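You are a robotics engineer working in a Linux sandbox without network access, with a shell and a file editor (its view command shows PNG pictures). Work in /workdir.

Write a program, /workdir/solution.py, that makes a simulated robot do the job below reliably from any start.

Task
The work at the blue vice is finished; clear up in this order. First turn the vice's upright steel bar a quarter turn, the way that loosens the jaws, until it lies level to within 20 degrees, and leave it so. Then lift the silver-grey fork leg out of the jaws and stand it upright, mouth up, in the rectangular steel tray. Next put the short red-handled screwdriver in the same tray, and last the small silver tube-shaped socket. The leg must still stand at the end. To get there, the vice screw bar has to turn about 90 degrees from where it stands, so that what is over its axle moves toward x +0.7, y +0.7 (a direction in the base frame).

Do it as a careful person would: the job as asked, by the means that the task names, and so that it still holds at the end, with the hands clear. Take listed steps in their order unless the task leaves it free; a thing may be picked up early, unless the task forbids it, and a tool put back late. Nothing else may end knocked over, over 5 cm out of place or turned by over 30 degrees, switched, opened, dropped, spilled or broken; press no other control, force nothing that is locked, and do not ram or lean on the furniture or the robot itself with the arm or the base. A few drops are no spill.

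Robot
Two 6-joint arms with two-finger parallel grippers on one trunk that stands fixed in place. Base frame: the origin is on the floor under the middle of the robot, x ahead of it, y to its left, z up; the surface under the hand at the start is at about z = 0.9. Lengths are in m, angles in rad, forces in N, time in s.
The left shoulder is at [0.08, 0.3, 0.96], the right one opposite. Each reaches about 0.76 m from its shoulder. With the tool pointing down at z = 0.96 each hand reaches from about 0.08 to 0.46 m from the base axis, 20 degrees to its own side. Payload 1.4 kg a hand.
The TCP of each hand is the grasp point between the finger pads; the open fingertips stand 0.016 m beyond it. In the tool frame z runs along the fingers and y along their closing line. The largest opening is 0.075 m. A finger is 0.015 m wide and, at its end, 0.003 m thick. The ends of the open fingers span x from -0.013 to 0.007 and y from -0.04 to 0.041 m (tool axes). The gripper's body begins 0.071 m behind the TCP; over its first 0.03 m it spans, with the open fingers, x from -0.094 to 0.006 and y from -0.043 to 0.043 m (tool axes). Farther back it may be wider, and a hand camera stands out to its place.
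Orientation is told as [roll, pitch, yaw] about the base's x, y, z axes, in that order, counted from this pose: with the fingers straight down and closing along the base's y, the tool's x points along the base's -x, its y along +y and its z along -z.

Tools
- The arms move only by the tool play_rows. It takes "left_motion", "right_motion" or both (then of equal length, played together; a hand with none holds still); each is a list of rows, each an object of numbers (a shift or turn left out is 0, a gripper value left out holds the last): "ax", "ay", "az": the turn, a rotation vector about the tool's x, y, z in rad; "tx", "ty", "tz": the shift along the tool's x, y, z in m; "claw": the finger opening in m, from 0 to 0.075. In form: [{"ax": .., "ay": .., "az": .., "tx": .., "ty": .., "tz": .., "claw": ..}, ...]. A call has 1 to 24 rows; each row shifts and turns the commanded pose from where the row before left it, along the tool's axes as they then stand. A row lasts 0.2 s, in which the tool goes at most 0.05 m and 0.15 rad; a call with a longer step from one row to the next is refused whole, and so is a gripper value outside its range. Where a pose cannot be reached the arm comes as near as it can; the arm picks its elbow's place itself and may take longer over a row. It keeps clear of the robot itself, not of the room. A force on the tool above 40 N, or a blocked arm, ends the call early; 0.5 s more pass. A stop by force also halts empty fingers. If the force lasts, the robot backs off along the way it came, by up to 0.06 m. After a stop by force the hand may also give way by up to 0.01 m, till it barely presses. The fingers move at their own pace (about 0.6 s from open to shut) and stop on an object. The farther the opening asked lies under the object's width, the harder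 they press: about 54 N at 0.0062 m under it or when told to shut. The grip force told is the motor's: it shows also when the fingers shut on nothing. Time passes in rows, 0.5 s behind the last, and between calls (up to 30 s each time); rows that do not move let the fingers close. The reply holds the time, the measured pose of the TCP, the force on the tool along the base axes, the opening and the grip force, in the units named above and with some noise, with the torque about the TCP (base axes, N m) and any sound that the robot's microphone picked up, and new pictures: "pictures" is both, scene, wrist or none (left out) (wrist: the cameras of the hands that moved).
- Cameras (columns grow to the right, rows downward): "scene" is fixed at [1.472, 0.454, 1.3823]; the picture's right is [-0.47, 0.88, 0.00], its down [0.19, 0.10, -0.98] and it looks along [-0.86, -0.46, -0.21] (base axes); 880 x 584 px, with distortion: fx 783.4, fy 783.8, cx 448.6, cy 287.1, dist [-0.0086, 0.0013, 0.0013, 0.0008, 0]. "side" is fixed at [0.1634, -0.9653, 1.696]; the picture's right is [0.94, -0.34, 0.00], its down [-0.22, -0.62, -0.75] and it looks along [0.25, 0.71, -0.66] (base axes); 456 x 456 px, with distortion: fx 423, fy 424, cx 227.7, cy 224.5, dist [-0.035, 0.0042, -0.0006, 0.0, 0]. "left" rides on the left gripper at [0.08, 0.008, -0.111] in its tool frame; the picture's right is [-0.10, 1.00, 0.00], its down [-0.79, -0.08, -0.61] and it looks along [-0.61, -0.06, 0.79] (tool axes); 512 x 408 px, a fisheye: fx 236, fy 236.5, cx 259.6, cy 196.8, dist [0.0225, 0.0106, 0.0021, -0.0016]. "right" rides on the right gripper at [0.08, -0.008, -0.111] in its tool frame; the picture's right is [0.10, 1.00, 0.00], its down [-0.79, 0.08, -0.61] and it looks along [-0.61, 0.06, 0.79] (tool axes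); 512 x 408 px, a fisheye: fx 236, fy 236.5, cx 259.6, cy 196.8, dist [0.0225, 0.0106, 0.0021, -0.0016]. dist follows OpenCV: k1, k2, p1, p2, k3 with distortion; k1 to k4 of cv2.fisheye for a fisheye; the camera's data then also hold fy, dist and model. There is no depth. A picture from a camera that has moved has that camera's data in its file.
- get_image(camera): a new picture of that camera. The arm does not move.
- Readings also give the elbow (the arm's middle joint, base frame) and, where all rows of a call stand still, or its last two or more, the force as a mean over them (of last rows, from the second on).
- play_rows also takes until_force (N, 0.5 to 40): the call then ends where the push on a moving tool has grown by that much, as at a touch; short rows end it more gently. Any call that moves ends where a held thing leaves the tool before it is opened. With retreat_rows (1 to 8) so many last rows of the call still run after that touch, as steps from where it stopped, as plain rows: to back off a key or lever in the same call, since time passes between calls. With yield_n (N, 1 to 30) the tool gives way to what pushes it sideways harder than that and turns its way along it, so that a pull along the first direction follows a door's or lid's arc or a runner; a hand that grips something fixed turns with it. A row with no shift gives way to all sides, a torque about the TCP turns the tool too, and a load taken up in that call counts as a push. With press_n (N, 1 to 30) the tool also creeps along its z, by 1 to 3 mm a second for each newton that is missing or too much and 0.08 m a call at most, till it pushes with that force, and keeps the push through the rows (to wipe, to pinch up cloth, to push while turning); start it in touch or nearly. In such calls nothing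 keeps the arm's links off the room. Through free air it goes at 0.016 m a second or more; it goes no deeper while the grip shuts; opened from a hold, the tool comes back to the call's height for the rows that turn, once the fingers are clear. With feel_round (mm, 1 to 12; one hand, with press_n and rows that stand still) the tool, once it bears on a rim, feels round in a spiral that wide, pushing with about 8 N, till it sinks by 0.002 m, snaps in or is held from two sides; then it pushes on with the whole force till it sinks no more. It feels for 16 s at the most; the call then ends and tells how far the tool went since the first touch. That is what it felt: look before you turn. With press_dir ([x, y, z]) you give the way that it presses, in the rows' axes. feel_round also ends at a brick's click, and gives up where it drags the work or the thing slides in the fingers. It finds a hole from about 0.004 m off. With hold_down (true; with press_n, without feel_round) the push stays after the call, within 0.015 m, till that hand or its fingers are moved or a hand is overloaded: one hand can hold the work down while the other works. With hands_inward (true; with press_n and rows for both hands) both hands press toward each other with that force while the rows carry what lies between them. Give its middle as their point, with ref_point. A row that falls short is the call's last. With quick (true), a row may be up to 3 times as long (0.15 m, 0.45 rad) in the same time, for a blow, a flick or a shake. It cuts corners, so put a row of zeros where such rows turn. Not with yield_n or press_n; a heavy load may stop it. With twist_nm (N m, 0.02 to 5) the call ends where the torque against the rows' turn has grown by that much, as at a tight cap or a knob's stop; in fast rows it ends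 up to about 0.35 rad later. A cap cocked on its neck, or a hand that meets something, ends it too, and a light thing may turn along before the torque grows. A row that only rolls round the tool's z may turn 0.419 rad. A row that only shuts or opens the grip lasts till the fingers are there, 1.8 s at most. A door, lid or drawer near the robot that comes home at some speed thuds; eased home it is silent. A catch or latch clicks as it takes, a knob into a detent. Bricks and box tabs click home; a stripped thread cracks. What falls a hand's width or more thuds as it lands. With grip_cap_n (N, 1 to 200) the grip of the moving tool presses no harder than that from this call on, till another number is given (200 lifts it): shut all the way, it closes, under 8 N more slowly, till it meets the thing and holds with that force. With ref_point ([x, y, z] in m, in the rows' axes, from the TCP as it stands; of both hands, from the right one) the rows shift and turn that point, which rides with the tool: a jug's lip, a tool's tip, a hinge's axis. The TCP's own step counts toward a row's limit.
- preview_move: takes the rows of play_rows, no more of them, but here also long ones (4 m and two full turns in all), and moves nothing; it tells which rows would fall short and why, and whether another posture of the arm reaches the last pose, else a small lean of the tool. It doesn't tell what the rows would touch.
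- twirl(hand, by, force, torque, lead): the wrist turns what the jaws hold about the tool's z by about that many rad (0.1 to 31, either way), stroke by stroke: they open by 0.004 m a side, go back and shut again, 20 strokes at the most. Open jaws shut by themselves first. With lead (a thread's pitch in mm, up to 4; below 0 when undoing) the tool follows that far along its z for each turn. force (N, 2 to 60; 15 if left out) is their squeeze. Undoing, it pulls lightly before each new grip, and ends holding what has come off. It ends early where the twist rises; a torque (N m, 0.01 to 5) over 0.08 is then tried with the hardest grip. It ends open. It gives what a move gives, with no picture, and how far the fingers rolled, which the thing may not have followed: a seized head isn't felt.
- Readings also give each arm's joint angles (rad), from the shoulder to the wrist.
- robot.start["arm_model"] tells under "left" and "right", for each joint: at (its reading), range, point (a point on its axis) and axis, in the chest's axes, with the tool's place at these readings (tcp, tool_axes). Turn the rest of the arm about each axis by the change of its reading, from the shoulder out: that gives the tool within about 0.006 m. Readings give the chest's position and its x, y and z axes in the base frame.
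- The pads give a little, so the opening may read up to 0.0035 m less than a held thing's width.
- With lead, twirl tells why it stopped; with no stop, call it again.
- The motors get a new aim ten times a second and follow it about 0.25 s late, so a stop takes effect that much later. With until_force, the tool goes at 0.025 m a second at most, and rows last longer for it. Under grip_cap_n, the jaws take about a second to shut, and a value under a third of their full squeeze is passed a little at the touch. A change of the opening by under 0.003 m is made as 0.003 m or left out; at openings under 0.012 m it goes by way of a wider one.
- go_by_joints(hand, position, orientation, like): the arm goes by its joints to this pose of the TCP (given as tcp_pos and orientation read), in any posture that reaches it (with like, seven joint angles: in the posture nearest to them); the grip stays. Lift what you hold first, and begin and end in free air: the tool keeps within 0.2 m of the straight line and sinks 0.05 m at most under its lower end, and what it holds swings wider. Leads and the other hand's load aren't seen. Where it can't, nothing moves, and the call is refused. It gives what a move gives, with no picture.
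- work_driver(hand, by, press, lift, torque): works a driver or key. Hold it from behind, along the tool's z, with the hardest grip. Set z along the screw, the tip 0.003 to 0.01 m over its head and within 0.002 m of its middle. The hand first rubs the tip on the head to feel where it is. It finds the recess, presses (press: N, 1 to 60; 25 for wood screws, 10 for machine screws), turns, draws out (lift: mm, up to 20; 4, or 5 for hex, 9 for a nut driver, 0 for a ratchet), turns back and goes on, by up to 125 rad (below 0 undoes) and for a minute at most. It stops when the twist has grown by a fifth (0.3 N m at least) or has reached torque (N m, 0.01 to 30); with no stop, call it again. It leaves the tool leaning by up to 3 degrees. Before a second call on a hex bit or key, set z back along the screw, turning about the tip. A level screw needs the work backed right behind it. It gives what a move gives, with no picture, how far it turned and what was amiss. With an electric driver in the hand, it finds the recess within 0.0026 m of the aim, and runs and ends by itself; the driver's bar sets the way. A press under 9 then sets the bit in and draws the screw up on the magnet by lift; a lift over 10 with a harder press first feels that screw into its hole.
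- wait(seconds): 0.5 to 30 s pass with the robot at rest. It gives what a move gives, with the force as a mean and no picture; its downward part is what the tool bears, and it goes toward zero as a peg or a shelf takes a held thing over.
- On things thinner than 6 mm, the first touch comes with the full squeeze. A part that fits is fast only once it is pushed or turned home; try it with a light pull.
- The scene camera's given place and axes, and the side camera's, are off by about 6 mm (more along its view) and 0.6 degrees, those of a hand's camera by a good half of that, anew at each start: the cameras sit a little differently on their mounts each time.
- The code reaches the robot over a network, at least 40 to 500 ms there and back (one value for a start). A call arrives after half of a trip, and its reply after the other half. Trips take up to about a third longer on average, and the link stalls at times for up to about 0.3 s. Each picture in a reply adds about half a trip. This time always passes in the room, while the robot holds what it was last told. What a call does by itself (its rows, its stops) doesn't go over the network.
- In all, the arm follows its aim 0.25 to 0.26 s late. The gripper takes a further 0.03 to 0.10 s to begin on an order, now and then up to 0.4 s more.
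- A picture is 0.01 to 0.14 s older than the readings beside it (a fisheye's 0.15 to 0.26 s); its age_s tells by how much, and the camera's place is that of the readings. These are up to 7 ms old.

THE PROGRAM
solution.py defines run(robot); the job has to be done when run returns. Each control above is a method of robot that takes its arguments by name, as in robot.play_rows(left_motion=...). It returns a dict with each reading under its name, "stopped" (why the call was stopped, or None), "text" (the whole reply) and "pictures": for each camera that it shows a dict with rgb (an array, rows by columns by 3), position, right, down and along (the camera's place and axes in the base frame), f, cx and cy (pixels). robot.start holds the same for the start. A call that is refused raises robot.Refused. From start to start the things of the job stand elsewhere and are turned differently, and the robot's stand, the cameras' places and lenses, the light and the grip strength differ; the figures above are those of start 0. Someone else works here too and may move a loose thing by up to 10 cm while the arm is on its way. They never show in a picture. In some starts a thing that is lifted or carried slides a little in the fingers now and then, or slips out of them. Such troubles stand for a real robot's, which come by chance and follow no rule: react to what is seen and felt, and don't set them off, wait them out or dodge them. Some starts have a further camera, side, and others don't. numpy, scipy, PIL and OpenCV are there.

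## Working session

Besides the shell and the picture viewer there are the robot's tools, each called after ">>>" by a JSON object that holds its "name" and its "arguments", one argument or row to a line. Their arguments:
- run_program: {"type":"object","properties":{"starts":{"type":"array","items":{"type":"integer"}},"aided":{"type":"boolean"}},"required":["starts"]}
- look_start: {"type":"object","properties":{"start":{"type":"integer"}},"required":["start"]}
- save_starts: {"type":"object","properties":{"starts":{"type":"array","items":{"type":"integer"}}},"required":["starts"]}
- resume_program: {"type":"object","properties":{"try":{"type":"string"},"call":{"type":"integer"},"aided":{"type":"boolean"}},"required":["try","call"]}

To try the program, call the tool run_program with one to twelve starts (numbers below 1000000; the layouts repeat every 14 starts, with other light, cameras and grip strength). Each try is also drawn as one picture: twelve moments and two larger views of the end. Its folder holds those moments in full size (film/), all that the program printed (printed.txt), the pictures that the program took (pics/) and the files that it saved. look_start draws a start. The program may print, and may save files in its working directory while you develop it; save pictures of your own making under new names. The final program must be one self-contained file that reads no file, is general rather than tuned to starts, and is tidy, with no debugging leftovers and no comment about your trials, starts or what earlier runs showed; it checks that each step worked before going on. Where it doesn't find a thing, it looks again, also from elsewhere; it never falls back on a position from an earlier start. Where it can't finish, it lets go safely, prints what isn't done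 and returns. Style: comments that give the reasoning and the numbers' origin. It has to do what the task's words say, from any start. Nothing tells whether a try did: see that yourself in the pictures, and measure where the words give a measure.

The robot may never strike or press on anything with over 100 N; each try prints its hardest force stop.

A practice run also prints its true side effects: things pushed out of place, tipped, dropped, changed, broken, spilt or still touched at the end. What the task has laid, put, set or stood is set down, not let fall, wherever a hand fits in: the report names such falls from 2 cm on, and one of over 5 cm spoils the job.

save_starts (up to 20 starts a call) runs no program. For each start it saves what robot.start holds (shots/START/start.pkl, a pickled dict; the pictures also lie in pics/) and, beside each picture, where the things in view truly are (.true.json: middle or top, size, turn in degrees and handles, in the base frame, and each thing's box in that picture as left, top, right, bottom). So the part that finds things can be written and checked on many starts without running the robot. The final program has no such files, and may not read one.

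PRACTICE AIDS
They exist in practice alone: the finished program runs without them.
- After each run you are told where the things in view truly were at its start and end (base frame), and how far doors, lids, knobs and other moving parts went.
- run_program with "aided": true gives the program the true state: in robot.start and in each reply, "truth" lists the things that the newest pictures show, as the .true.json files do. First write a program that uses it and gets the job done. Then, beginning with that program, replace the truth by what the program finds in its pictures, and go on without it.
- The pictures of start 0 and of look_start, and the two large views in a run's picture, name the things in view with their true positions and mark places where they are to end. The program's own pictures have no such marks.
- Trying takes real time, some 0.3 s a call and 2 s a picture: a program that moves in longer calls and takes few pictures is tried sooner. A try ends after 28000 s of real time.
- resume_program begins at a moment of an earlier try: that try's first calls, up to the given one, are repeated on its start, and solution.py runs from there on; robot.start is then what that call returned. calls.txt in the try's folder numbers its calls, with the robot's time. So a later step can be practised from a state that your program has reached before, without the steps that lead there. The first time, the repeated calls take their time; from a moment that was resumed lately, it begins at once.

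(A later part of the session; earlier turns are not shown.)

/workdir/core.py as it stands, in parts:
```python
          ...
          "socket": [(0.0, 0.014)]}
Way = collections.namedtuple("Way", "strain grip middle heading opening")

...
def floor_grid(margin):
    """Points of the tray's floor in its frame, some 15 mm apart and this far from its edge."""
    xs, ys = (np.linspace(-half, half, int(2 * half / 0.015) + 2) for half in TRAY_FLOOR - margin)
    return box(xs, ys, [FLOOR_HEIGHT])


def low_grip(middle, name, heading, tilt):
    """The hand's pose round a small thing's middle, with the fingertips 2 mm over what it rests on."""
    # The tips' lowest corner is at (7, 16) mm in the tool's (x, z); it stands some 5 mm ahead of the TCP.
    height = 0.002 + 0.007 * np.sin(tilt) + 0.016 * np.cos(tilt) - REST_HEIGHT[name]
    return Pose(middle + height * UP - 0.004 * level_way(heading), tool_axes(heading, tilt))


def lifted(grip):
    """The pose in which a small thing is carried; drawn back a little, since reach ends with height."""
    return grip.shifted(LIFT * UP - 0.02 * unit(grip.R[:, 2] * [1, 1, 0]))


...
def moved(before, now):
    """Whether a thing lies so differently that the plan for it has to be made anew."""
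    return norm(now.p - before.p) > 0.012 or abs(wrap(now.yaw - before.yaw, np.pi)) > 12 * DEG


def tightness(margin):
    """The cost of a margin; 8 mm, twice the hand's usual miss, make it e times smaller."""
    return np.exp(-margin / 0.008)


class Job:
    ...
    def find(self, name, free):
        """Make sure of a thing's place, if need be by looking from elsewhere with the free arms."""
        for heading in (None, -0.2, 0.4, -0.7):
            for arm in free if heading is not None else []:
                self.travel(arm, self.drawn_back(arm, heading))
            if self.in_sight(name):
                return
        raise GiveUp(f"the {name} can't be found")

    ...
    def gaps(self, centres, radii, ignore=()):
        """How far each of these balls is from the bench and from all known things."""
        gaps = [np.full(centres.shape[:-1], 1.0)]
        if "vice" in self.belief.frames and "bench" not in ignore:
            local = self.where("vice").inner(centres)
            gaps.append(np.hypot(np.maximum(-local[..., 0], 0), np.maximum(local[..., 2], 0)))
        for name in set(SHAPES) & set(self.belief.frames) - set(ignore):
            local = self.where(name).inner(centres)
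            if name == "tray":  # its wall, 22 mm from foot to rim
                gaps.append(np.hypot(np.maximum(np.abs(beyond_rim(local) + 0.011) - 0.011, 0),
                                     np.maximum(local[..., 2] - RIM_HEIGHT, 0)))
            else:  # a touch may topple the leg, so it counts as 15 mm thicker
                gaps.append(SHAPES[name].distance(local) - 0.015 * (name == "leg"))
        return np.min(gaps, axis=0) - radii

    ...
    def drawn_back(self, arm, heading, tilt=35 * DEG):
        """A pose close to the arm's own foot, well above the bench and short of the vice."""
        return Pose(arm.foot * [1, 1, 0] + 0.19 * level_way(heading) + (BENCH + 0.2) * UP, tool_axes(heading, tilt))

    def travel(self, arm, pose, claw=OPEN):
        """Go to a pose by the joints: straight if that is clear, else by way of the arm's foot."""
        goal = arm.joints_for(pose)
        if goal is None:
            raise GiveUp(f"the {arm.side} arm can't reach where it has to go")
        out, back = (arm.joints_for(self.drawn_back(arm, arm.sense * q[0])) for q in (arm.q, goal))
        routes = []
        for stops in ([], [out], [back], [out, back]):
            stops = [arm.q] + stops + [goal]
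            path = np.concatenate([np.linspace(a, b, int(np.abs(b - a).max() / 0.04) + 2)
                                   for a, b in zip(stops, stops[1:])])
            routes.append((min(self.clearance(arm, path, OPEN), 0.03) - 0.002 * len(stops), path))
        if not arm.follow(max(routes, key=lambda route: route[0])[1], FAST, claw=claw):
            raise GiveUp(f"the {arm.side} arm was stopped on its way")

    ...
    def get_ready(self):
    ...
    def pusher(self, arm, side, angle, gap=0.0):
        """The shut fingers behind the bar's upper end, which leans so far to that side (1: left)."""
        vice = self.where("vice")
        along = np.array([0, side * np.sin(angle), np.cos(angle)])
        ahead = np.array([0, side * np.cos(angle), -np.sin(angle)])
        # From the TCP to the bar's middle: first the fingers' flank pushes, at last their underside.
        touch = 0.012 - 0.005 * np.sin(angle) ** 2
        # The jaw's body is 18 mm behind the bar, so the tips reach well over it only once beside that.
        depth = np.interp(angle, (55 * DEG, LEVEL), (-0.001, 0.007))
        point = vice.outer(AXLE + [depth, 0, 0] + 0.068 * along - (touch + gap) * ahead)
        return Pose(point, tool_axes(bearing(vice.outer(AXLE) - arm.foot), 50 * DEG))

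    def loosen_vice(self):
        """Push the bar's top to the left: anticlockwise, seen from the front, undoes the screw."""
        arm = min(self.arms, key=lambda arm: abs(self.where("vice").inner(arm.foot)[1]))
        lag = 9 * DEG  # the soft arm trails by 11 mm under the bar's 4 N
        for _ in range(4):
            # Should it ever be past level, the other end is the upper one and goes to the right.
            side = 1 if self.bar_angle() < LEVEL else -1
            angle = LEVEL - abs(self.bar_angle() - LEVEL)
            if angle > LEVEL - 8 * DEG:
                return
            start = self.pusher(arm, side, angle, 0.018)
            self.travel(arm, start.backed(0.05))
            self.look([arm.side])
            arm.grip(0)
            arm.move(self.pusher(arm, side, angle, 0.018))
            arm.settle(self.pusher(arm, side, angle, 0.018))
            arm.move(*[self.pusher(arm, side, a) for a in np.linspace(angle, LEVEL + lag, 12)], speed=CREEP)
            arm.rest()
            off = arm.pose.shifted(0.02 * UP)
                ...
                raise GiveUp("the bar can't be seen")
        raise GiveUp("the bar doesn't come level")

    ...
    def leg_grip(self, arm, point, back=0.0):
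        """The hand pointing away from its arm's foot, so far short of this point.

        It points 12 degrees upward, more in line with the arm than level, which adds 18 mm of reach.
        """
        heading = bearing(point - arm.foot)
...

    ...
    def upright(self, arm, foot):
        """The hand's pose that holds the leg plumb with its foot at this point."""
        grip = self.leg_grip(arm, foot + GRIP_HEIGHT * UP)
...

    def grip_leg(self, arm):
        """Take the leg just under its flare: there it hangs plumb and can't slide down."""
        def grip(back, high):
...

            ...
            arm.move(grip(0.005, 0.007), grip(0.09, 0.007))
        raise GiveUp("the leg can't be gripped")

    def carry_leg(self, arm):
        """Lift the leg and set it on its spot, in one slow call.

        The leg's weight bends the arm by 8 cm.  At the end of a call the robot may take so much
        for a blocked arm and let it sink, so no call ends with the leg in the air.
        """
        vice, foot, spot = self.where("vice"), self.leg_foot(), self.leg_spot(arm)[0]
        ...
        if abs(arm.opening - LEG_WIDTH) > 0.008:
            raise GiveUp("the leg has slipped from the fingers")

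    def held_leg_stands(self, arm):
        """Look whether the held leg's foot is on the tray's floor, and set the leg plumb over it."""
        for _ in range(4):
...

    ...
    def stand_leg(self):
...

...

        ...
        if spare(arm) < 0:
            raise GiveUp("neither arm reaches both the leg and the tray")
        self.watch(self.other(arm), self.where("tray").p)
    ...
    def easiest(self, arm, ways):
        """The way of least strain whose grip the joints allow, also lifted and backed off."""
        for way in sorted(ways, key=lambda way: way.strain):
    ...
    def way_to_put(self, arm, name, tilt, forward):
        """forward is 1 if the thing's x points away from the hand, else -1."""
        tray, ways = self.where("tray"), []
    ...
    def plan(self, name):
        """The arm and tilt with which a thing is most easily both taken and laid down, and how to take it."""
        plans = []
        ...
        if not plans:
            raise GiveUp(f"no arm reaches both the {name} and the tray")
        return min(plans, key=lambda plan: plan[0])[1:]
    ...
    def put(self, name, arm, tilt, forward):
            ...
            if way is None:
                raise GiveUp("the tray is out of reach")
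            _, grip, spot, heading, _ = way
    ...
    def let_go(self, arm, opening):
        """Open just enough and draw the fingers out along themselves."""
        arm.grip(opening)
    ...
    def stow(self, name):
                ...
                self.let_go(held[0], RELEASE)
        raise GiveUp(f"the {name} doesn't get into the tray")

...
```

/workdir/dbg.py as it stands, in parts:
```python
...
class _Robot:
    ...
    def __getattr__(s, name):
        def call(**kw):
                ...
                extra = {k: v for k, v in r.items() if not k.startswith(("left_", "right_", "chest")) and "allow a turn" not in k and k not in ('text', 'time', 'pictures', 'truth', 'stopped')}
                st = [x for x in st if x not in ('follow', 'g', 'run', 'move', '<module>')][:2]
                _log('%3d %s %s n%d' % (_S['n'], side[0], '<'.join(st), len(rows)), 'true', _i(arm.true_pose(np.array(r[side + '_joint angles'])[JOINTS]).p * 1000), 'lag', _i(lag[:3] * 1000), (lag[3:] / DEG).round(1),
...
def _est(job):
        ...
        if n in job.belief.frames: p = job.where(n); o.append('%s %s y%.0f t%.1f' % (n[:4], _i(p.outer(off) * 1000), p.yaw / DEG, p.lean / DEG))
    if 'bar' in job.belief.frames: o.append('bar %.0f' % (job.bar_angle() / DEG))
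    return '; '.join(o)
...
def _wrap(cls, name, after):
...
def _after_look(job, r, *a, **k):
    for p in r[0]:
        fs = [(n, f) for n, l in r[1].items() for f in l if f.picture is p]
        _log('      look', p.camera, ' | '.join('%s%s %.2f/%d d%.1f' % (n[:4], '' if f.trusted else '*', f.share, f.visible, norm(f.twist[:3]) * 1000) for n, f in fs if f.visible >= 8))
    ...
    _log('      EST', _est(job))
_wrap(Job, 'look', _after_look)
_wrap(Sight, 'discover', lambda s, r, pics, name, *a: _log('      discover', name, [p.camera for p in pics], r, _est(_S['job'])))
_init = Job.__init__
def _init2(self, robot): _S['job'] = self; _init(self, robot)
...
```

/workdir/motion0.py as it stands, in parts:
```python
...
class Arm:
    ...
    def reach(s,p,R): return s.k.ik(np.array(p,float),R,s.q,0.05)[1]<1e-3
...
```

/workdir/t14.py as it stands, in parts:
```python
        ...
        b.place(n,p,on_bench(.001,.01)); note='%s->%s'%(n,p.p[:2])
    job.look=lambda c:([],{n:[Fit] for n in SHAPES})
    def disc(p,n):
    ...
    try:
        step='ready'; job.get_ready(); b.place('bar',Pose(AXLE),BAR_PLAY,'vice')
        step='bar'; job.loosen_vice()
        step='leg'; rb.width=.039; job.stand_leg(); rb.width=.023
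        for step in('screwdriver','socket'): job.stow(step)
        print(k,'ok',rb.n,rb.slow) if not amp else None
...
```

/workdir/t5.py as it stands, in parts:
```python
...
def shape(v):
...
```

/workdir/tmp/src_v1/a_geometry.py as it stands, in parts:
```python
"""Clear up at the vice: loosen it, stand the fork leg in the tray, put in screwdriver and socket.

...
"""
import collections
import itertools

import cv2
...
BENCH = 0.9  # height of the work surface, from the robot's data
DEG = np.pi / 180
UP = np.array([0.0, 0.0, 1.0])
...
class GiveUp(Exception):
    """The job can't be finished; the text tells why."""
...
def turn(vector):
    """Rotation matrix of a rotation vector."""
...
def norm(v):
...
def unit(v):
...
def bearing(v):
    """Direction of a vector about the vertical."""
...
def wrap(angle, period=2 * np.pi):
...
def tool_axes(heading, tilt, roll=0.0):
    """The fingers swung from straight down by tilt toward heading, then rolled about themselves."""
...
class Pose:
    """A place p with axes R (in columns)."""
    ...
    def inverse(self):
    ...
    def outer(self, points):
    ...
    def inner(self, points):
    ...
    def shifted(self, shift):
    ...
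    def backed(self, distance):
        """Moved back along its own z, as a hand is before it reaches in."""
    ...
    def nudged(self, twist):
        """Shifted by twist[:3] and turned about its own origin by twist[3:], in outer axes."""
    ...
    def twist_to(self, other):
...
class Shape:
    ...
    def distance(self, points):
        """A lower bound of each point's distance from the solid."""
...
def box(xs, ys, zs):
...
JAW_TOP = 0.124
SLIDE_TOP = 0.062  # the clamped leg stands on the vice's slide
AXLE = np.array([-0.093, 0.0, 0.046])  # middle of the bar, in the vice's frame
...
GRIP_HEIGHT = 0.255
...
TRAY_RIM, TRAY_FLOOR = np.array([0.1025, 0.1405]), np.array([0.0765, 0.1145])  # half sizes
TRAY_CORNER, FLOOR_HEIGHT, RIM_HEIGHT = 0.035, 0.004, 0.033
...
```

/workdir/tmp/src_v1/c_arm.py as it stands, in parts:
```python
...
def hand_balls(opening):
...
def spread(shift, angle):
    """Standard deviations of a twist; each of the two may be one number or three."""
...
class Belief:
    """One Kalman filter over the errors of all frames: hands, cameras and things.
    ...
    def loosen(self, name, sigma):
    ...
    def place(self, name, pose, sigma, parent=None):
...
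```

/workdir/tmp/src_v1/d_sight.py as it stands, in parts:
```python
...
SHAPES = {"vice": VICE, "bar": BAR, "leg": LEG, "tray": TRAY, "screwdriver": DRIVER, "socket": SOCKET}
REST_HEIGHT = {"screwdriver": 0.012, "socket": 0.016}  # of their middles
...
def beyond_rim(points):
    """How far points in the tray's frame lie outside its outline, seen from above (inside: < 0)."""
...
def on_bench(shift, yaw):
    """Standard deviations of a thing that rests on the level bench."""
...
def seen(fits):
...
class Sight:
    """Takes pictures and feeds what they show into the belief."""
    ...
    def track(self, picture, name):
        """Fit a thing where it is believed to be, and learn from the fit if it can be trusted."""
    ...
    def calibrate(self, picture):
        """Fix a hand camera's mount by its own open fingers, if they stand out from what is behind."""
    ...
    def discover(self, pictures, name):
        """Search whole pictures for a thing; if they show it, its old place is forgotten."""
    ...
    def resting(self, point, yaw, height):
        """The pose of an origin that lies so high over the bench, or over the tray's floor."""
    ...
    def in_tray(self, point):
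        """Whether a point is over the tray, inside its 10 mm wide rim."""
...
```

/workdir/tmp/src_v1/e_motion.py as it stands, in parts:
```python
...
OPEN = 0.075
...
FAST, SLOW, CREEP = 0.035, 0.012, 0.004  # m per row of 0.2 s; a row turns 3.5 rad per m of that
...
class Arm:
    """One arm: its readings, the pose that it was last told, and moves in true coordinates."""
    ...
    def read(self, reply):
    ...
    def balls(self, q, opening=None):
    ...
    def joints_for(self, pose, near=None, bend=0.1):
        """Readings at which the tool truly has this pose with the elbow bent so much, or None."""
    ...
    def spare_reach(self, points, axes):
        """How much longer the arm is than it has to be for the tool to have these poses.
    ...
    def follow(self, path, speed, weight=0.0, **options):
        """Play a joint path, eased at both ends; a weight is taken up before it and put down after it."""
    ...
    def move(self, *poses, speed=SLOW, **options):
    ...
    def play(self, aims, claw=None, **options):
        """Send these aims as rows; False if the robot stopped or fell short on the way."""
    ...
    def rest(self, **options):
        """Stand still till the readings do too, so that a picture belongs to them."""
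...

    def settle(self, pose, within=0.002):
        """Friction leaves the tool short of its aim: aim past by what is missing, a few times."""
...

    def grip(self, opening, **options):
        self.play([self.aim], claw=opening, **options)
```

```bash
cd /workdir && python - <<'E'
s=open('src/e_motion.py').read()
a=s.index("    def settle(self"); b=s.index("    def grip(self")
s=s[:a]+'''    def settle(self, pose, within=0.004):
        """Friction leaves the tool short of its aim: aim past by most of what is missing, a few times."""
        for _ in range(3):
            miss = self.pose.twist_to(pose)
            if norm(miss[:3]) < within and norm(miss[3:]) < 1.5 * DEG:
                break
            miss *= min(0.7, 0.015 / norm(miss[:3]), 0.08 / norm(miss[3:]))
            self.play([self.aim.nudged(miss / 2), self.aim.nudged(miss), self.aim.nudged(miss)])

'''+s[b:]
open('src/e_motion.py','w').write(s)
E
cat > src/f_job.py <<'E'


# ------------------------------------------------------------------- looking and keeping clear

LOOSE = ("tray", "screwdriver", "socket")


def level_way(heading):
    return np.array([np.cos(heading), np.sin(heading), 0])


def tightness(margin):
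    """The cost of a margin; 8 mm, twice the hand's usual miss, make it e times smaller."""
    return np.exp(-margin / 0.008)


def floor_grid(margin):
    """Points of the tray's floor in its frame, some 15 mm apart and this far from its edge."""
    xs, ys = (np.linspace(-half, half, int(2 * half / 0.015) + 2) for half in TRAY_FLOOR - margin)
    return box(xs, ys, [FLOOR_HEIGHT])


class Bench:
    """The two arms, the cameras and what is known of the things on the bench."""

    def __init__(self, robot):
        self.belief = Belief()
        self.arms = [Arm(robot, side, self.belief) for side in ("left", "right")]
        self.sight = Sight(robot, self.belief)
        self.pictures, self.fits = [], {}

    def where(self, name):
        return self.belief.pose(name)

    def other(self, arm):
        return self.arms[arm is self.arms[0]]

    def look(self, *cameras):
        """Take pictures (with every camera, if none is named) and refine all that is known."""
        self.pictures = [self.sight.take(camera) for camera in cameras or self.sight.fixed + ["left", "right"]]
        self.fits = {name: [] for name in SHAPES}
        for name in LOOSE:
            if name in self.belief.frames:  # it may have been nudged since the last look
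                self.belief.loosen(name, spread((0.001, 0.001, 0), (0, 0, 0.5 * DEG)))
        for picture in self.pictures:
            arm = self.belief.arms.get(picture.camera)
            if arm and arm.opening > OPEN - 0.001:
                self.sight.calibrate(picture)
            for name in SHAPES:
                if name in self.belief.frames:
                    self.fits[name].append(self.sight.track(picture, name))

    def shows(self, name):
        """Whether the last look shows a thing, where it was believed to be or anywhere else."""
        return seen(self.fits[name]) or self.sight.discover(self.pictures, name)

    def find(self, name, free):
        """Make sure of a thing's place: by the last look, else from elsewhere with the free arms."""
        for heading, out in itertools.product((-0.2, 0.4, -0.8), (0.19, 0.3)):
            if self.shows(name):
                return
            for arm in free:
                pose = self.drawn_back(arm, heading, out)
                if out < 0.2 or "vice" in self.belief.frames and self.clearance(arm, [arm.joints_for(pose)]) > 0.04:
                    self.travel(arm, pose)
            self.look()
        if not self.shows(name):
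            raise GiveUp(f"the {name} can't be found")

    def gaps(self, centres, radii, ignore=()):
        """How far each of these balls is from the bench and from all known things."""
        gaps = [np.full(centres.shape[:-1], 1.0)]
        if "vice" in self.belief.frames and "bench" not in ignore:  # its front edge runs under the jaws
            local = self.where("vice").inner(centres)
            gaps.append(np.hypot(np.maximum(-local[..., 0], 0), np.maximum(local[..., 2], 0)))
        for name in set(SHAPES) & set(self.belief.frames) - set(ignore):
            local = self.where(name).inner(centres)
            if name == "tray":  # its wall, 22 mm from foot to rim
                gaps.append(np.hypot(np.maximum(np.abs(beyond_rim(local) + 0.011) - 0.011, 0),
                                     np.maximum(local[..., 2] - RIM_HEIGHT, 0)))
            else:  # a touch may topple the leg, so it counts as 15 mm thicker
                gaps.append(SHAPES[name].distance(local) - 0.015 * (name == "leg"))
        return np.min(gaps, axis=0) - radii

    def clearance(self, arm, path):
        """The least gap between the arm, with its hand open, and anything known along a joint path."""
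        centres, radii = (np.array(part) for part in zip(*(arm.balls(q, OPEN) for q in path)))
        return self.gaps(centres, radii).min()

    def drawn_back(self, arm, heading, out=0.19):
        """A pose close to the arm's own foot, well above the bench and short of the vice."""
        return Pose(arm.foot * [1, 1, 0] + out * level_way(heading) + (BENCH + 0.2) * UP, tool_axes(heading, 35 * DEG))

    def travel(self, arm, pose):
        """Go to a pose by the joints, hand open: straight if that is clear, else by way of the arm's foot."""
        goal = arm.joints_for(pose)
        if goal is None:
            raise GiveUp(f"the {arm.side} arm can't reach where it has to go")
        out, back = (arm.joints_for(self.drawn_back(arm, arm.sense * q[0])) for q in (arm.q, goal))
        routes = []
        for stops in ([], [out], [back], [out, back]):
            stops = [arm.q] + stops + [goal]
            path = np.concatenate([np.linspace(a, b, int(np.abs(b - a).max() / 0.04) + 2)
                                   for a, b in zip(stops, stops[1:])])
            routes.append((min(self.clearance(arm, path), 0.03) - 0.002 * len(stops), path))
        if not arm.follow(max(routes, key=lambda route: route[0])[1], FAST, claw=OPEN):
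            raise GiveUp(f"the {arm.side} arm was stopped on its way")

    def watch(self, arm, name):
        """Draw the arm back with its camera toward a thing."""
        self.travel(arm, self.drawn_back(arm, np.clip(bearing(self.where(name).p - arm.foot), -0.9, 0.9)))

    def survey(self):
        """Bring both hands up to where they see the bench, and find everything."""
        for arm in self.arms:
            if arm.pose.p[2] < BENCH + 0.05:  # it starts low in front of the bench: back first, then up
                back = self.drawn_back(arm, bearing(arm.pose.p - arm.foot))
                arm.move(Pose([*back.p[:2], arm.pose.p[2] + 0.02], arm.pose.R), speed=FAST)
            self.travel(arm, self.drawn_back(arm, 0.0))
        self.look()
        for name in ("vice",) + LOOSE:
            self.find(name, self.arms)
        for picture in self.pictures:
            for name in ("leg", "bar"):
                self.sight.track(picture, name)
E
cat > src/g_bar.py <<'E'


# -------------------------------------------------------------------------------------- the bar

LEVEL = 90 * DEG


def bar_angle(bench):
    """How far the bar has gone from upright, its top toward the vice's left (-30 to 150 degrees)."""
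    way = bench.where("bar").R[:, 2] @ bench.where("vice").R
    return wrap(np.arctan2(way[1], way[2]) - 60 * DEG, np.pi) + 60 * DEG


def pusher(bench, arm, side, angle, gap=0.0):
    """The shut fingers behind the bar's upper end, which leans so far to that side (1: left)."""
    vice = bench.where("vice")
    along = np.array([0, side * np.sin(angle), np.cos(angle)])
    ahead = np.array([0, side * np.cos(angle), -np.sin(angle)])
    # From the TCP to the bar's middle: first the fingers' flank pushes, at last their underside.
    touch = 0.012 - 0.005 * np.sin(angle) ** 2
    # The jaw's body is 18 mm behind the bar, so the tips reach well over it only once beside that.
    depth = np.interp(angle, (55 * DEG, LEVEL), (-0.001, 0.007))
    point = vice.outer(AXLE + [depth, 0, 0] + 0.068 * along - (touch + gap) * ahead)
    return Pose(point, tool_axes(bearing(vice.outer(AXLE) - arm.foot), 50 * DEG))


def loosen_vice(bench):
    """Push the bar's top to the left: anticlockwise, seen from the front, undoes the screw."""
    arm = min(bench.arms, key=lambda arm: abs(bench.where("vice").inner(arm.foot)[1]))
    lag = 9 * DEG  # the soft arm trails by 11 mm under the bar's 4 N
    for _ in range(4):
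        # Should it ever be past level, the other end is the upper one and goes to the right.
        side = 1 if bar_angle(bench) < LEVEL else -1
        angle = LEVEL - abs(bar_angle(bench) - LEVEL)
        bench.travel(arm, pusher(bench, arm, side, angle, 0.018).backed(0.05))
        bench.look(arm.side)
        arm.grip(0)
        arm.move(pusher(bench, arm, side, angle, 0.018))
        arm.settle(pusher(bench, arm, side, angle, 0.018), within=0.0025)
        arm.move(*[pusher(bench, arm, side, a) for a in np.linspace(angle, LEVEL + lag, 12)], speed=CREEP)
        arm.rest()
        off = arm.pose.shifted(0.02 * UP)
        arm.move(off, off.backed(0.08))
        bench.watch(arm, "vice")
        bench.look()
        bench.find("bar", bench.arms)
        if abs(bar_angle(bench) - LEVEL) < 10 * DEG:  # half of what the task allows
            return
    raise GiveUp("the bar doesn't come level")
E
cat > src/h_leg.py <<'E'


# -------------------------------------------------------------------------------------- the leg

LEG_WIDTH, LEG_WEIGHT = 0.039, 6.2
LEG_MARGIN = 0.03  # its foot passes so high over jaws and rim; the arm's bending is known to 15 mm


def leg_grip(arm, point, back=0.0):
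    """The hand pointing away from its arm's foot, so far short of this point.

    It points 12 degrees upward, more in line with the arm than level, which adds 18 mm of reach.
    """
    heading = bearing(point - arm.foot)
    return Pose(point - back * level_way(heading), tool_axes(heading, 102 * DEG))


def leg_reach(arm, point):
    grip = leg_grip(arm, point)
    return arm.spare_reach(grip.p, grip.R)


def leg_spot(bench, arm):
    """Where on the tray's floor this arm best stands the leg, and the reach it has to spare there.

    The small things will go where the tray is nearest to their arm, so the leg keeps far from there.
    """
    foot = min((arm.foot for arm in bench.arms), key=lambda foot: norm(foot - bench.where("screwdriver").p))
    spots = bench.where("tray").outer(floor_grid(0.038))
    taken = spots[np.argmin(norm(spots - foot))]
    spare = np.array([leg_reach(arm, spot + (GRIP_HEIGHT + RIM_HEIGHT + LEG_MARGIN) * UP) for spot in spots])
    best = np.argmax(norm(spots - taken) - 0.15 * tightness(spare))
    return spots[best], spare[best]


def leg_foot(bench):
    return bench.where("leg").outer(-GRIP_HEIGHT * UP)


def upright(bench, arm, foot):
    """The hand's pose that holds the leg plumb with its foot at this point."""
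    grip = leg_grip(arm, foot + GRIP_HEIGHT * UP)
    held = arm.pose.inverse() @ bench.where("leg")
    lean = np.cross((grip @ held).R[:, 2], UP)
    return Pose(grip.p, turn(lean) @ grip.R @ held.R) @ held.inverse()


def grip_leg(bench, arm):
    """Take the leg just under its flare: there it hangs plumb and can't slide down."""
    def grip(back, high=0.007):  # coming in so high keeps the left finger 20 mm over the lug
        return leg_grip(arm, bench.where("leg").p + high * UP, back)

    for _ in range(3):
        bench.travel(arm, grip(0.09))
        bench.look(arm.side)
        arm.move(grip(0.04))
        arm.settle(grip(0.04))
        bench.look(arm.side)
        arm.move(grip(0.005), grip(-0.003, 0.0), speed=CREEP)  # friction stops it some 3 mm short
        bench.belief.loosen("leg", spread(0.002, 0.5 * DEG))
        bench.look(arm.side)
        if seen(bench.fits["leg"]) and norm(arm.pose.inner(bench.where("leg").p)) < 0.01:
            arm.grip(0)
            if abs(arm.opening - LEG_WIDTH) < 0.005:
                held = arm.pose.inverse() @ bench.where("leg")
                bench.belief.place("leg", Pose(held.p * [1, 0, 1], held.R), spread(0.002, DEG), arm.side)
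                return
            arm.grip(OPEN)
        arm.move(grip(0.005), grip(0.09))
    raise GiveUp("the leg can't be gripped")


def carry_leg(bench, arm):
    """Lift the leg and set it on its spot, in one slow call.

    The leg's weight bends the arm by 8 cm.  At the end of a call the robot may take so much for a
    blocked arm and let it sink, so no call ends with the leg in the air.
    """
    vice, foot, spot = bench.where("vice"), leg_foot(bench), leg_spot(bench, arm)[0]
    if vice.inner(foot)[1] > -0.07:  # it is in the jaws, which end 71 mm to the right
        way = [arm.pose.shifted((BENCH + JAW_TOP + LEG_MARGIN - foot[2]) * UP),
               upright(bench, arm, vice.outer([0.03, -0.115, JAW_TOP + LEG_MARGIN]))]
    else:
        way = [arm.pose.shifted((BENCH + RIM_HEIGHT + LEG_MARGIN - foot[2]) * UP)]
    way += [upright(bench, arm, spot + high * UP) for high in (RIM_HEIGHT + LEG_MARGIN, -0.005)]
    arm.move(*way, speed=0.04, weight=LEG_WEIGHT, until_force=40)  # until_force slows it to 25 mm/s
    if abs(arm.opening - LEG_WIDTH) > 0.008:
        raise GiveUp("the leg has slipped from the fingers")


def held_leg_stands(bench, arm):
    """Look whether the held leg's foot is on the tray's floor, and set the leg plumb over it."""
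    for _ in range(4):
        # Between the pads it may have slid (tool x) and, above all, swung (about tool y).
        bench.belief.loosen("leg", spread((0.003, 0.001, 0.002), (DEG, 2.5 * DEG, DEG)))
        bench.look()
        if seen(bench.fits["leg"]):
            bench.find("tray", [bench.other(arm)])
            foot = bench.where("tray").inner(leg_foot(bench))
            # Its corners reach 26 mm from its axis; the wall would hold it 12 mm and more too high.
            if (np.abs(foot[:2]) > TRAY_FLOOR - 0.026).any() or foot[2] > FLOOR_HEIGHT + 0.012:
                return False
            if bench.where("leg").lean < 2 * DEG:  # it would tip over at 7 degrees
                return True
            arm.settle(upright(bench, arm, leg_foot(bench)))
    return False


def let_go_of_leg(bench, arm):
    standing = bench.sight.resting(leg_foot(bench), bench.where("leg").yaw, GRIP_HEIGHT)
    bench.belief.place("leg", standing, on_bench(0.003, 4 * DEG))
    arm.grip(OPEN)
    point = arm.pose.p + 0.015 * UP  # up first, for the lug's sake
    arm.move(leg_grip(arm, point, 0.005), leg_grip(arm, point, 0.09), speed=CREEP)


def leg_stands(bench):
    """Whether the last look shows the leg upright in the tray."""
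    return seen(bench.fits["leg"]) and bench.sight.in_tray(leg_foot(bench))


def stand_leg(bench):
    def spare(arm):
        top = bench.where("leg").p + (JAW_TOP - SLIDE_TOP + LEG_MARGIN) * UP
        return min(leg_reach(arm, top), leg_spot(bench, arm)[1])

    bench.find("tray", bench.arms)
    arm = max(bench.arms, key=spare)
    if spare(arm) < 0:
        raise GiveUp("neither arm reaches both the leg and the tray")
    bench.watch(bench.other(arm), "tray")
    grip_leg(bench, arm)
    try:
        bench.look()
        bench.find("tray", [bench.other(arm)])
        for _ in range(3):
            carry_leg(bench, arm)
            if held_leg_stands(bench, arm):
                break
    finally:  # between the calls the leg always rests on its foot
        let_go_of_leg(bench, arm)
    bench.watch(arm, "tray")
    bench.look()
    if not leg_stands(bench):
        raise GiveUp("the leg doesn't stand in the tray")
E
cat > src/i_small.py <<'E'


# ----------------------------------------------------------------------------- the small things

TILTS = np.arange(25, 51, 5) * DEG  # tilt gives reach; beyond 50 degrees the camera meets the bench
HEADINGS = np.arange(-90, 91, 7.5) * DEG  # counted from the way out from the arm's foot
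WRIST_STRAIN = 0.1  # per square rad of that; it keeps the wrist straight where nothing else decides
LIFT = RIM_HEIGHT + 0.02  # they travel low, so that a slip does no harm; the hand sags by 10 mm
RELEASE = 0.042  # the opening that lets them go
# Balls that cover each of them: place along its x, and radius.
BODIES = {"screwdriver": [(-0.017, 0.012), (0, 0.012), (0.02, 0.011), (0.045, 0.003), (0.062, 0.003), (0.08, 0.003)],
          "socket": [(0, 0.014)]}
Way = collections.namedtuple("Way", "strain grip middle heading opening")


def low_grip(middle, name, heading, tilt):
    """The hand's pose round a small thing's middle, with the fingertips 2 mm over what it rests on."""
    # The tips' lowest corner is at (7, 16) mm in the tool's (x, z); it stands some 4 mm ahead of the TCP.
    height = 0.002 + 0.007 * np.sin(tilt) + 0.016 * np.cos(tilt) - REST_HEIGHT[name]
    return Pose(middle + height * UP - 0.004 * level_way(heading), tool_axes(heading, tilt))


def lifted(grip):
    """The pose in which a small thing is carried; drawn back a little, since reach ends with height."""
    return grip.shifted(LIFT * UP - 0.022 * unit(grip.R[:, 2] * [1, 1, 0]))


def holds(arm):
    """Whether the shut fingers have a small thing between them; both are 18 to 32 mm thick."""
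    return 0.012 < arm.opening < 0.036


def moved(before, now):
    """Whether a thing lies so differently that the plan for it has to be made anew."""
    return norm(now.p - before.p) > 0.012 or abs(wrap(now.yaw - before.yaw, np.pi)) > 12 * DEG


def strains(bench, arm, name, grips, opening):
    """How awkward a grip is at each of several places: it grows fast as reach or room run out."""
    spare = np.minimum(arm.spare_reach(grips.p, grips.R), arm.spare_reach(lifted(grips).p, grips.R))
    strain, hand = np.where(spare > 0, tightness(spare), np.inf), hand_balls(opening)
    centres = grips.p[spare > 0, None] + hand[:, :3] @ grips.R.T
    strain[spare > 0] += tightness(bench.gaps(centres, hand[:, 3], (name, "bench"))).sum(1) / 2
    # The fingertips belong on the bench, but the camera (the last ball) has to stay off it.
    strain[spare > 0] += tightness(bench.gaps(centres[:, -1], hand[-1, 3], (name,)))
    return strain


def easiest(arm, ways):
    """The way of least strain whose grip the joints allow, also lifted and backed off."""
    for way in sorted(ways, key=lambda way: way.strain):
        poses = way.grip, lifted(way.grip), way.grip.backed(0.11)
        if np.isfinite(way.strain) and all(arm.joints_for(pose) is not None for pose in poses):
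            return way
    return None


def way_to_take(bench, arm, name, tilt):
    thing, ways = bench.where(name), []
    for offset in HEADINGS:
        heading = bearing(thing.p - arm.foot) + offset
        # The closing fingers turn the screwdriver into line, if it lies under 45 degrees askew.
        skew = abs(wrap(heading - thing.yaw, np.pi)) * (name == "screwdriver")
        if skew < 45 * DEG:
            # Both things are 24 mm thick, a tilted finger is 25 mm long there, and 12 mm a side are spare.
            opening = min(0.024 / np.cos(skew) + 0.025 * np.tan(skew) + 0.024, OPEN)
            strain = (strains(bench, arm, name, low_grip(thing.p[None], name, heading, tilt), opening)[0]
                      + tightness(0.06 * (48 * DEG - skew)) + WRIST_STRAIN * offset ** 2)
            ways.append(Way(strain, low_grip(thing.p, name, heading, tilt), thing.p, heading, opening))
    return easiest(arm, ways)


def way_to_put(bench, arm, name, tilt, forward):
    """forward is 1 if the thing's x points away from the hand, else -1."""
    tray, ways = bench.where("tray"), []
    spots = tray.outer(floor_grid(0.015) + REST_HEIGHT[name] * UP)
    along, radii = np.transpose(BODIES[name])
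    for offset in HEADINGS:
        heading = bearing(tray.p - arm.foot) + offset
        body = spots[:, None] + forward * along[:, None] * level_way(heading)
        # At the height of their middles the sloping wall stands 5 mm outside the floor's edge.
        room = np.minimum(bench.gaps(body, radii, (name, "bench", "tray")),
                          (TRAY_FLOOR + 0.005 - np.abs(tray.inner(body)[..., :2])).min(-1) - radii)
        strain = (strains(bench, arm, name, low_grip(spots, name, heading, tilt), RELEASE)
                  + tightness(room.min(1)) + WRIST_STRAIN * offset ** 2)
        spot = spots[strain.argmin()]
        ways.append(Way(strain.min(), low_grip(spot, name, heading, tilt), spot, heading, RELEASE))
    return easiest(arm, ways)


def plan(bench, name):
    """The arm and tilt with which a thing is most easily both taken and laid down, and how to take it."""
    plans = []
    for arm, tilt in itertools.product(bench.arms, TILTS):
        way = way_to_take(bench, arm, name, tilt)
        then = way and way_to_put(bench, arm, name, tilt, np.sign(np.cos(way.heading - bench.where(name).yaw)))
        if then:
            plans.append((way.strain + then.strain, arm, tilt, way))
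    if not plans:
        raise GiveUp(f"no arm reaches both the {name} and the tray")
    return min(plans, key=lambda entry: entry[0])[1:]


def take(bench, arm, name, tilt, way):
    """Look twice, reach in and grip; False if the thing has gone elsewhere or was missed."""
    planned = bench.where(name)

    def grip(back):
        return low_grip(bench.where(name).p, name, way.heading, tilt).backed(back)

    bench.travel(arm, grip(0.11))
    for back in (0.05, 0.02):  # at the nearer look the tips are still higher than the things
        bench.look()
        if not bench.shows(name) or moved(planned, bench.where(name)):
            arm.move(arm.pose.backed(0.06 * (back < 0.05)))
            return False
        arm.move(grip(back), claw=OPEN if back > 0.02 else way.opening)
        arm.settle(grip(back))
    arm.move(grip(-0.003), speed=CREEP)  # friction stops it some 3 mm short
    arm.settle(grip(0), within=0.005)
    arm.grip(0)
    if not holds(arm):
        let_go(arm, way.opening)
        return False
    return True


def put(bench, arm, name, tilt, forward):
    """Carry the held thing low over the bench and lay it in the tray, unless it slips on the way."""
    arm.move(lifted(arm.pose))
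    for _ in range(4):
        tray, way = bench.where("tray"), way_to_put(bench, arm, name, tilt, forward)
        if way is None:
            raise GiveUp("the tray is out of reach")
        if holds(arm):
            arm.move(lifted(way.grip))
        if not holds(arm):
            return
        bench.look()
        bench.find("tray", [bench.other(arm)])
        if not moved(tray, bench.where("tray")):
            spot = bench.where("tray").outer(tray.inner(way.middle))
            grip = low_grip(spot, name, way.heading, tilt)
            arm.move(lifted(grip), grip, speed=CREEP)
            if arm.pose.p[2] > grip.p[2] + 0.004:  # only downward: sideways it would push the tray
                arm.settle(arm.pose.shifted((grip.p[2] - arm.pose.p[2]) * UP))
            lying = bench.sight.resting(spot, way.heading + np.pi * (forward < 0), REST_HEIGHT[name])
            bench.belief.place(name, lying, on_bench(0.005, 8 * DEG))
            return
    raise GiveUp("the tray doesn't stay in one place")


def let_go(arm, opening):
    """Open just enough and draw the fingers out along themselves."""
    arm.grip(opening)
    arm.move(arm.pose.backed(0.03), speed=CREEP)
    arm.move(arm.pose.backed(0.08))
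    arm.grip(OPEN)


def stow(bench, name):
    """Put a small thing in the tray; if it is moved, missed or lost, find it and begin again."""
    for _ in range(8):
        for thing in ("tray", name):
            bench.find(thing, bench.arms)
        if bench.sight.in_tray(bench.where(name).p):
            return
        arm, tilt, way = plan(bench, name)
        bench.watch(bench.other(arm), "tray")
        if take(bench, arm, name, tilt, way):
            forward, taken = np.sign(np.cos(way.heading - bench.where(name).yaw)), arm.pose
            del bench.belief.frames[name]
            try:
                put(bench, arm, name, tilt, forward)
            except GiveUp:  # it is set down where it lay
                arm.move(lifted(taken), taken)
                raise
            finally:
                let_go(arm, RELEASE)
        bench.look()
    raise GiveUp(f"the {name} doesn't get into the tray")
E
cat > src/j_run.py <<'E'


# -------------------------------------------------------------------------------- the whole job

def check(bench):
    """Look once more, with the hands clear, whether all of it still holds."""
    for arm in bench.arms:
        bench.watch(arm, "tray")
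    bench.look()
    for name in ("bar",) + LOOSE:
        bench.find(name, bench.arms)
    faults = [f"the {name} isn't in the tray" for name in REST_HEIGHT if not bench.sight.in_tray(bench.where(name).p)]
    faults += ["the bar isn't level"] * int(abs(bar_angle(bench) - LEVEL) > 20 * DEG)
    faults += ["the leg doesn't stand in the tray"] * int(not leg_stands(bench))
    if faults:
        raise GiveUp(" and ".join(faults))


def run(robot):
    bench = Bench(robot)
    steps = [("find the things", bench.survey),
             ("loosen the vice", lambda: loosen_vice(bench)),
             ("stand the leg in the tray", lambda: stand_leg(bench)),
             ("put the screwdriver in the tray", lambda: stow(bench, "screwdriver")),
             ("put the socket in the tray", lambda: stow(bench, "socket")),
             ("pass the last check", lambda: check(bench))]
    for done, (_, step) in enumerate(steps):
        try:
            step()
        except (GiveUp, robot.Refused) as why:
            print(f"Stopped, as {why}. Not done: {', '.join(text for text, _ in steps[done:])}.")
            for arm in bench.arms:  # each step has let go of what it held
                with contextlib.suppress(GiveUp, robot.Refused):
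                    bench.travel(arm, bench.drawn_back(arm, 0.0))
            return
    print("Done.")
E
python - <<'E'
s=open('src/a_geometry.py').read().replace("import collections\n","import collections\nimport contextlib\n"); open('src/a_geometry.py','w').write(s)
s=open('dbg.py').read()
s=s.replace("job.bar_angle()","bar_angle(job)").replace("_wrap(Job, 'look'","_wrap(Bench, 'look'").replace("Job.__init__","Bench.__init__")
s=s.replace("for p in r[0]:","for p in job.pictures:").replace("for n, l in r[1].items()","for n, l in job.fits.items()")
s=s.replace("('follow', 'g', 'run', 'move', '<module>')","('follow', 'g', 'run', 'move', '<module>', '<lambda>')")
open('dbg.py','w').write(s)
s=open('mock.py').read().replace("Job(rb)","Bench(rb)"); open('mock.py','w').write(s)
s=open('t14.py').read()
s=s.replace("job.look=lambda c:([],{n:[Fit] for n in SHAPES})","job.look=lambda *c:None; job.fits={n:[Fit]*(n!='bar') for n in SHAPES}")
s=s.replace("job.get_ready()","job.survey()").replace("job.loosen_vice()","loosen_vice(job)").replace("job.stand_leg()","stand_leg(job)").replace("job.stow(step)","stow(job,step)\n        check(job)")
open('t14.py','w').write(s)
E
./build.sh; python t14.py 0 0 1 | tr '\n' ';'
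```

```text
0 ok 49 19;1 ok 51 19;2 ok 51 20;3 ok 51 17;4 ok 51 19;5 ok 52 18;6 ok 52 18;7 ok 52 19;8 ok 51 18;9 ok 52 18;10 ok 51 17;11 ok 52 17;12 ok 51 18;13 ok 52 19;
```

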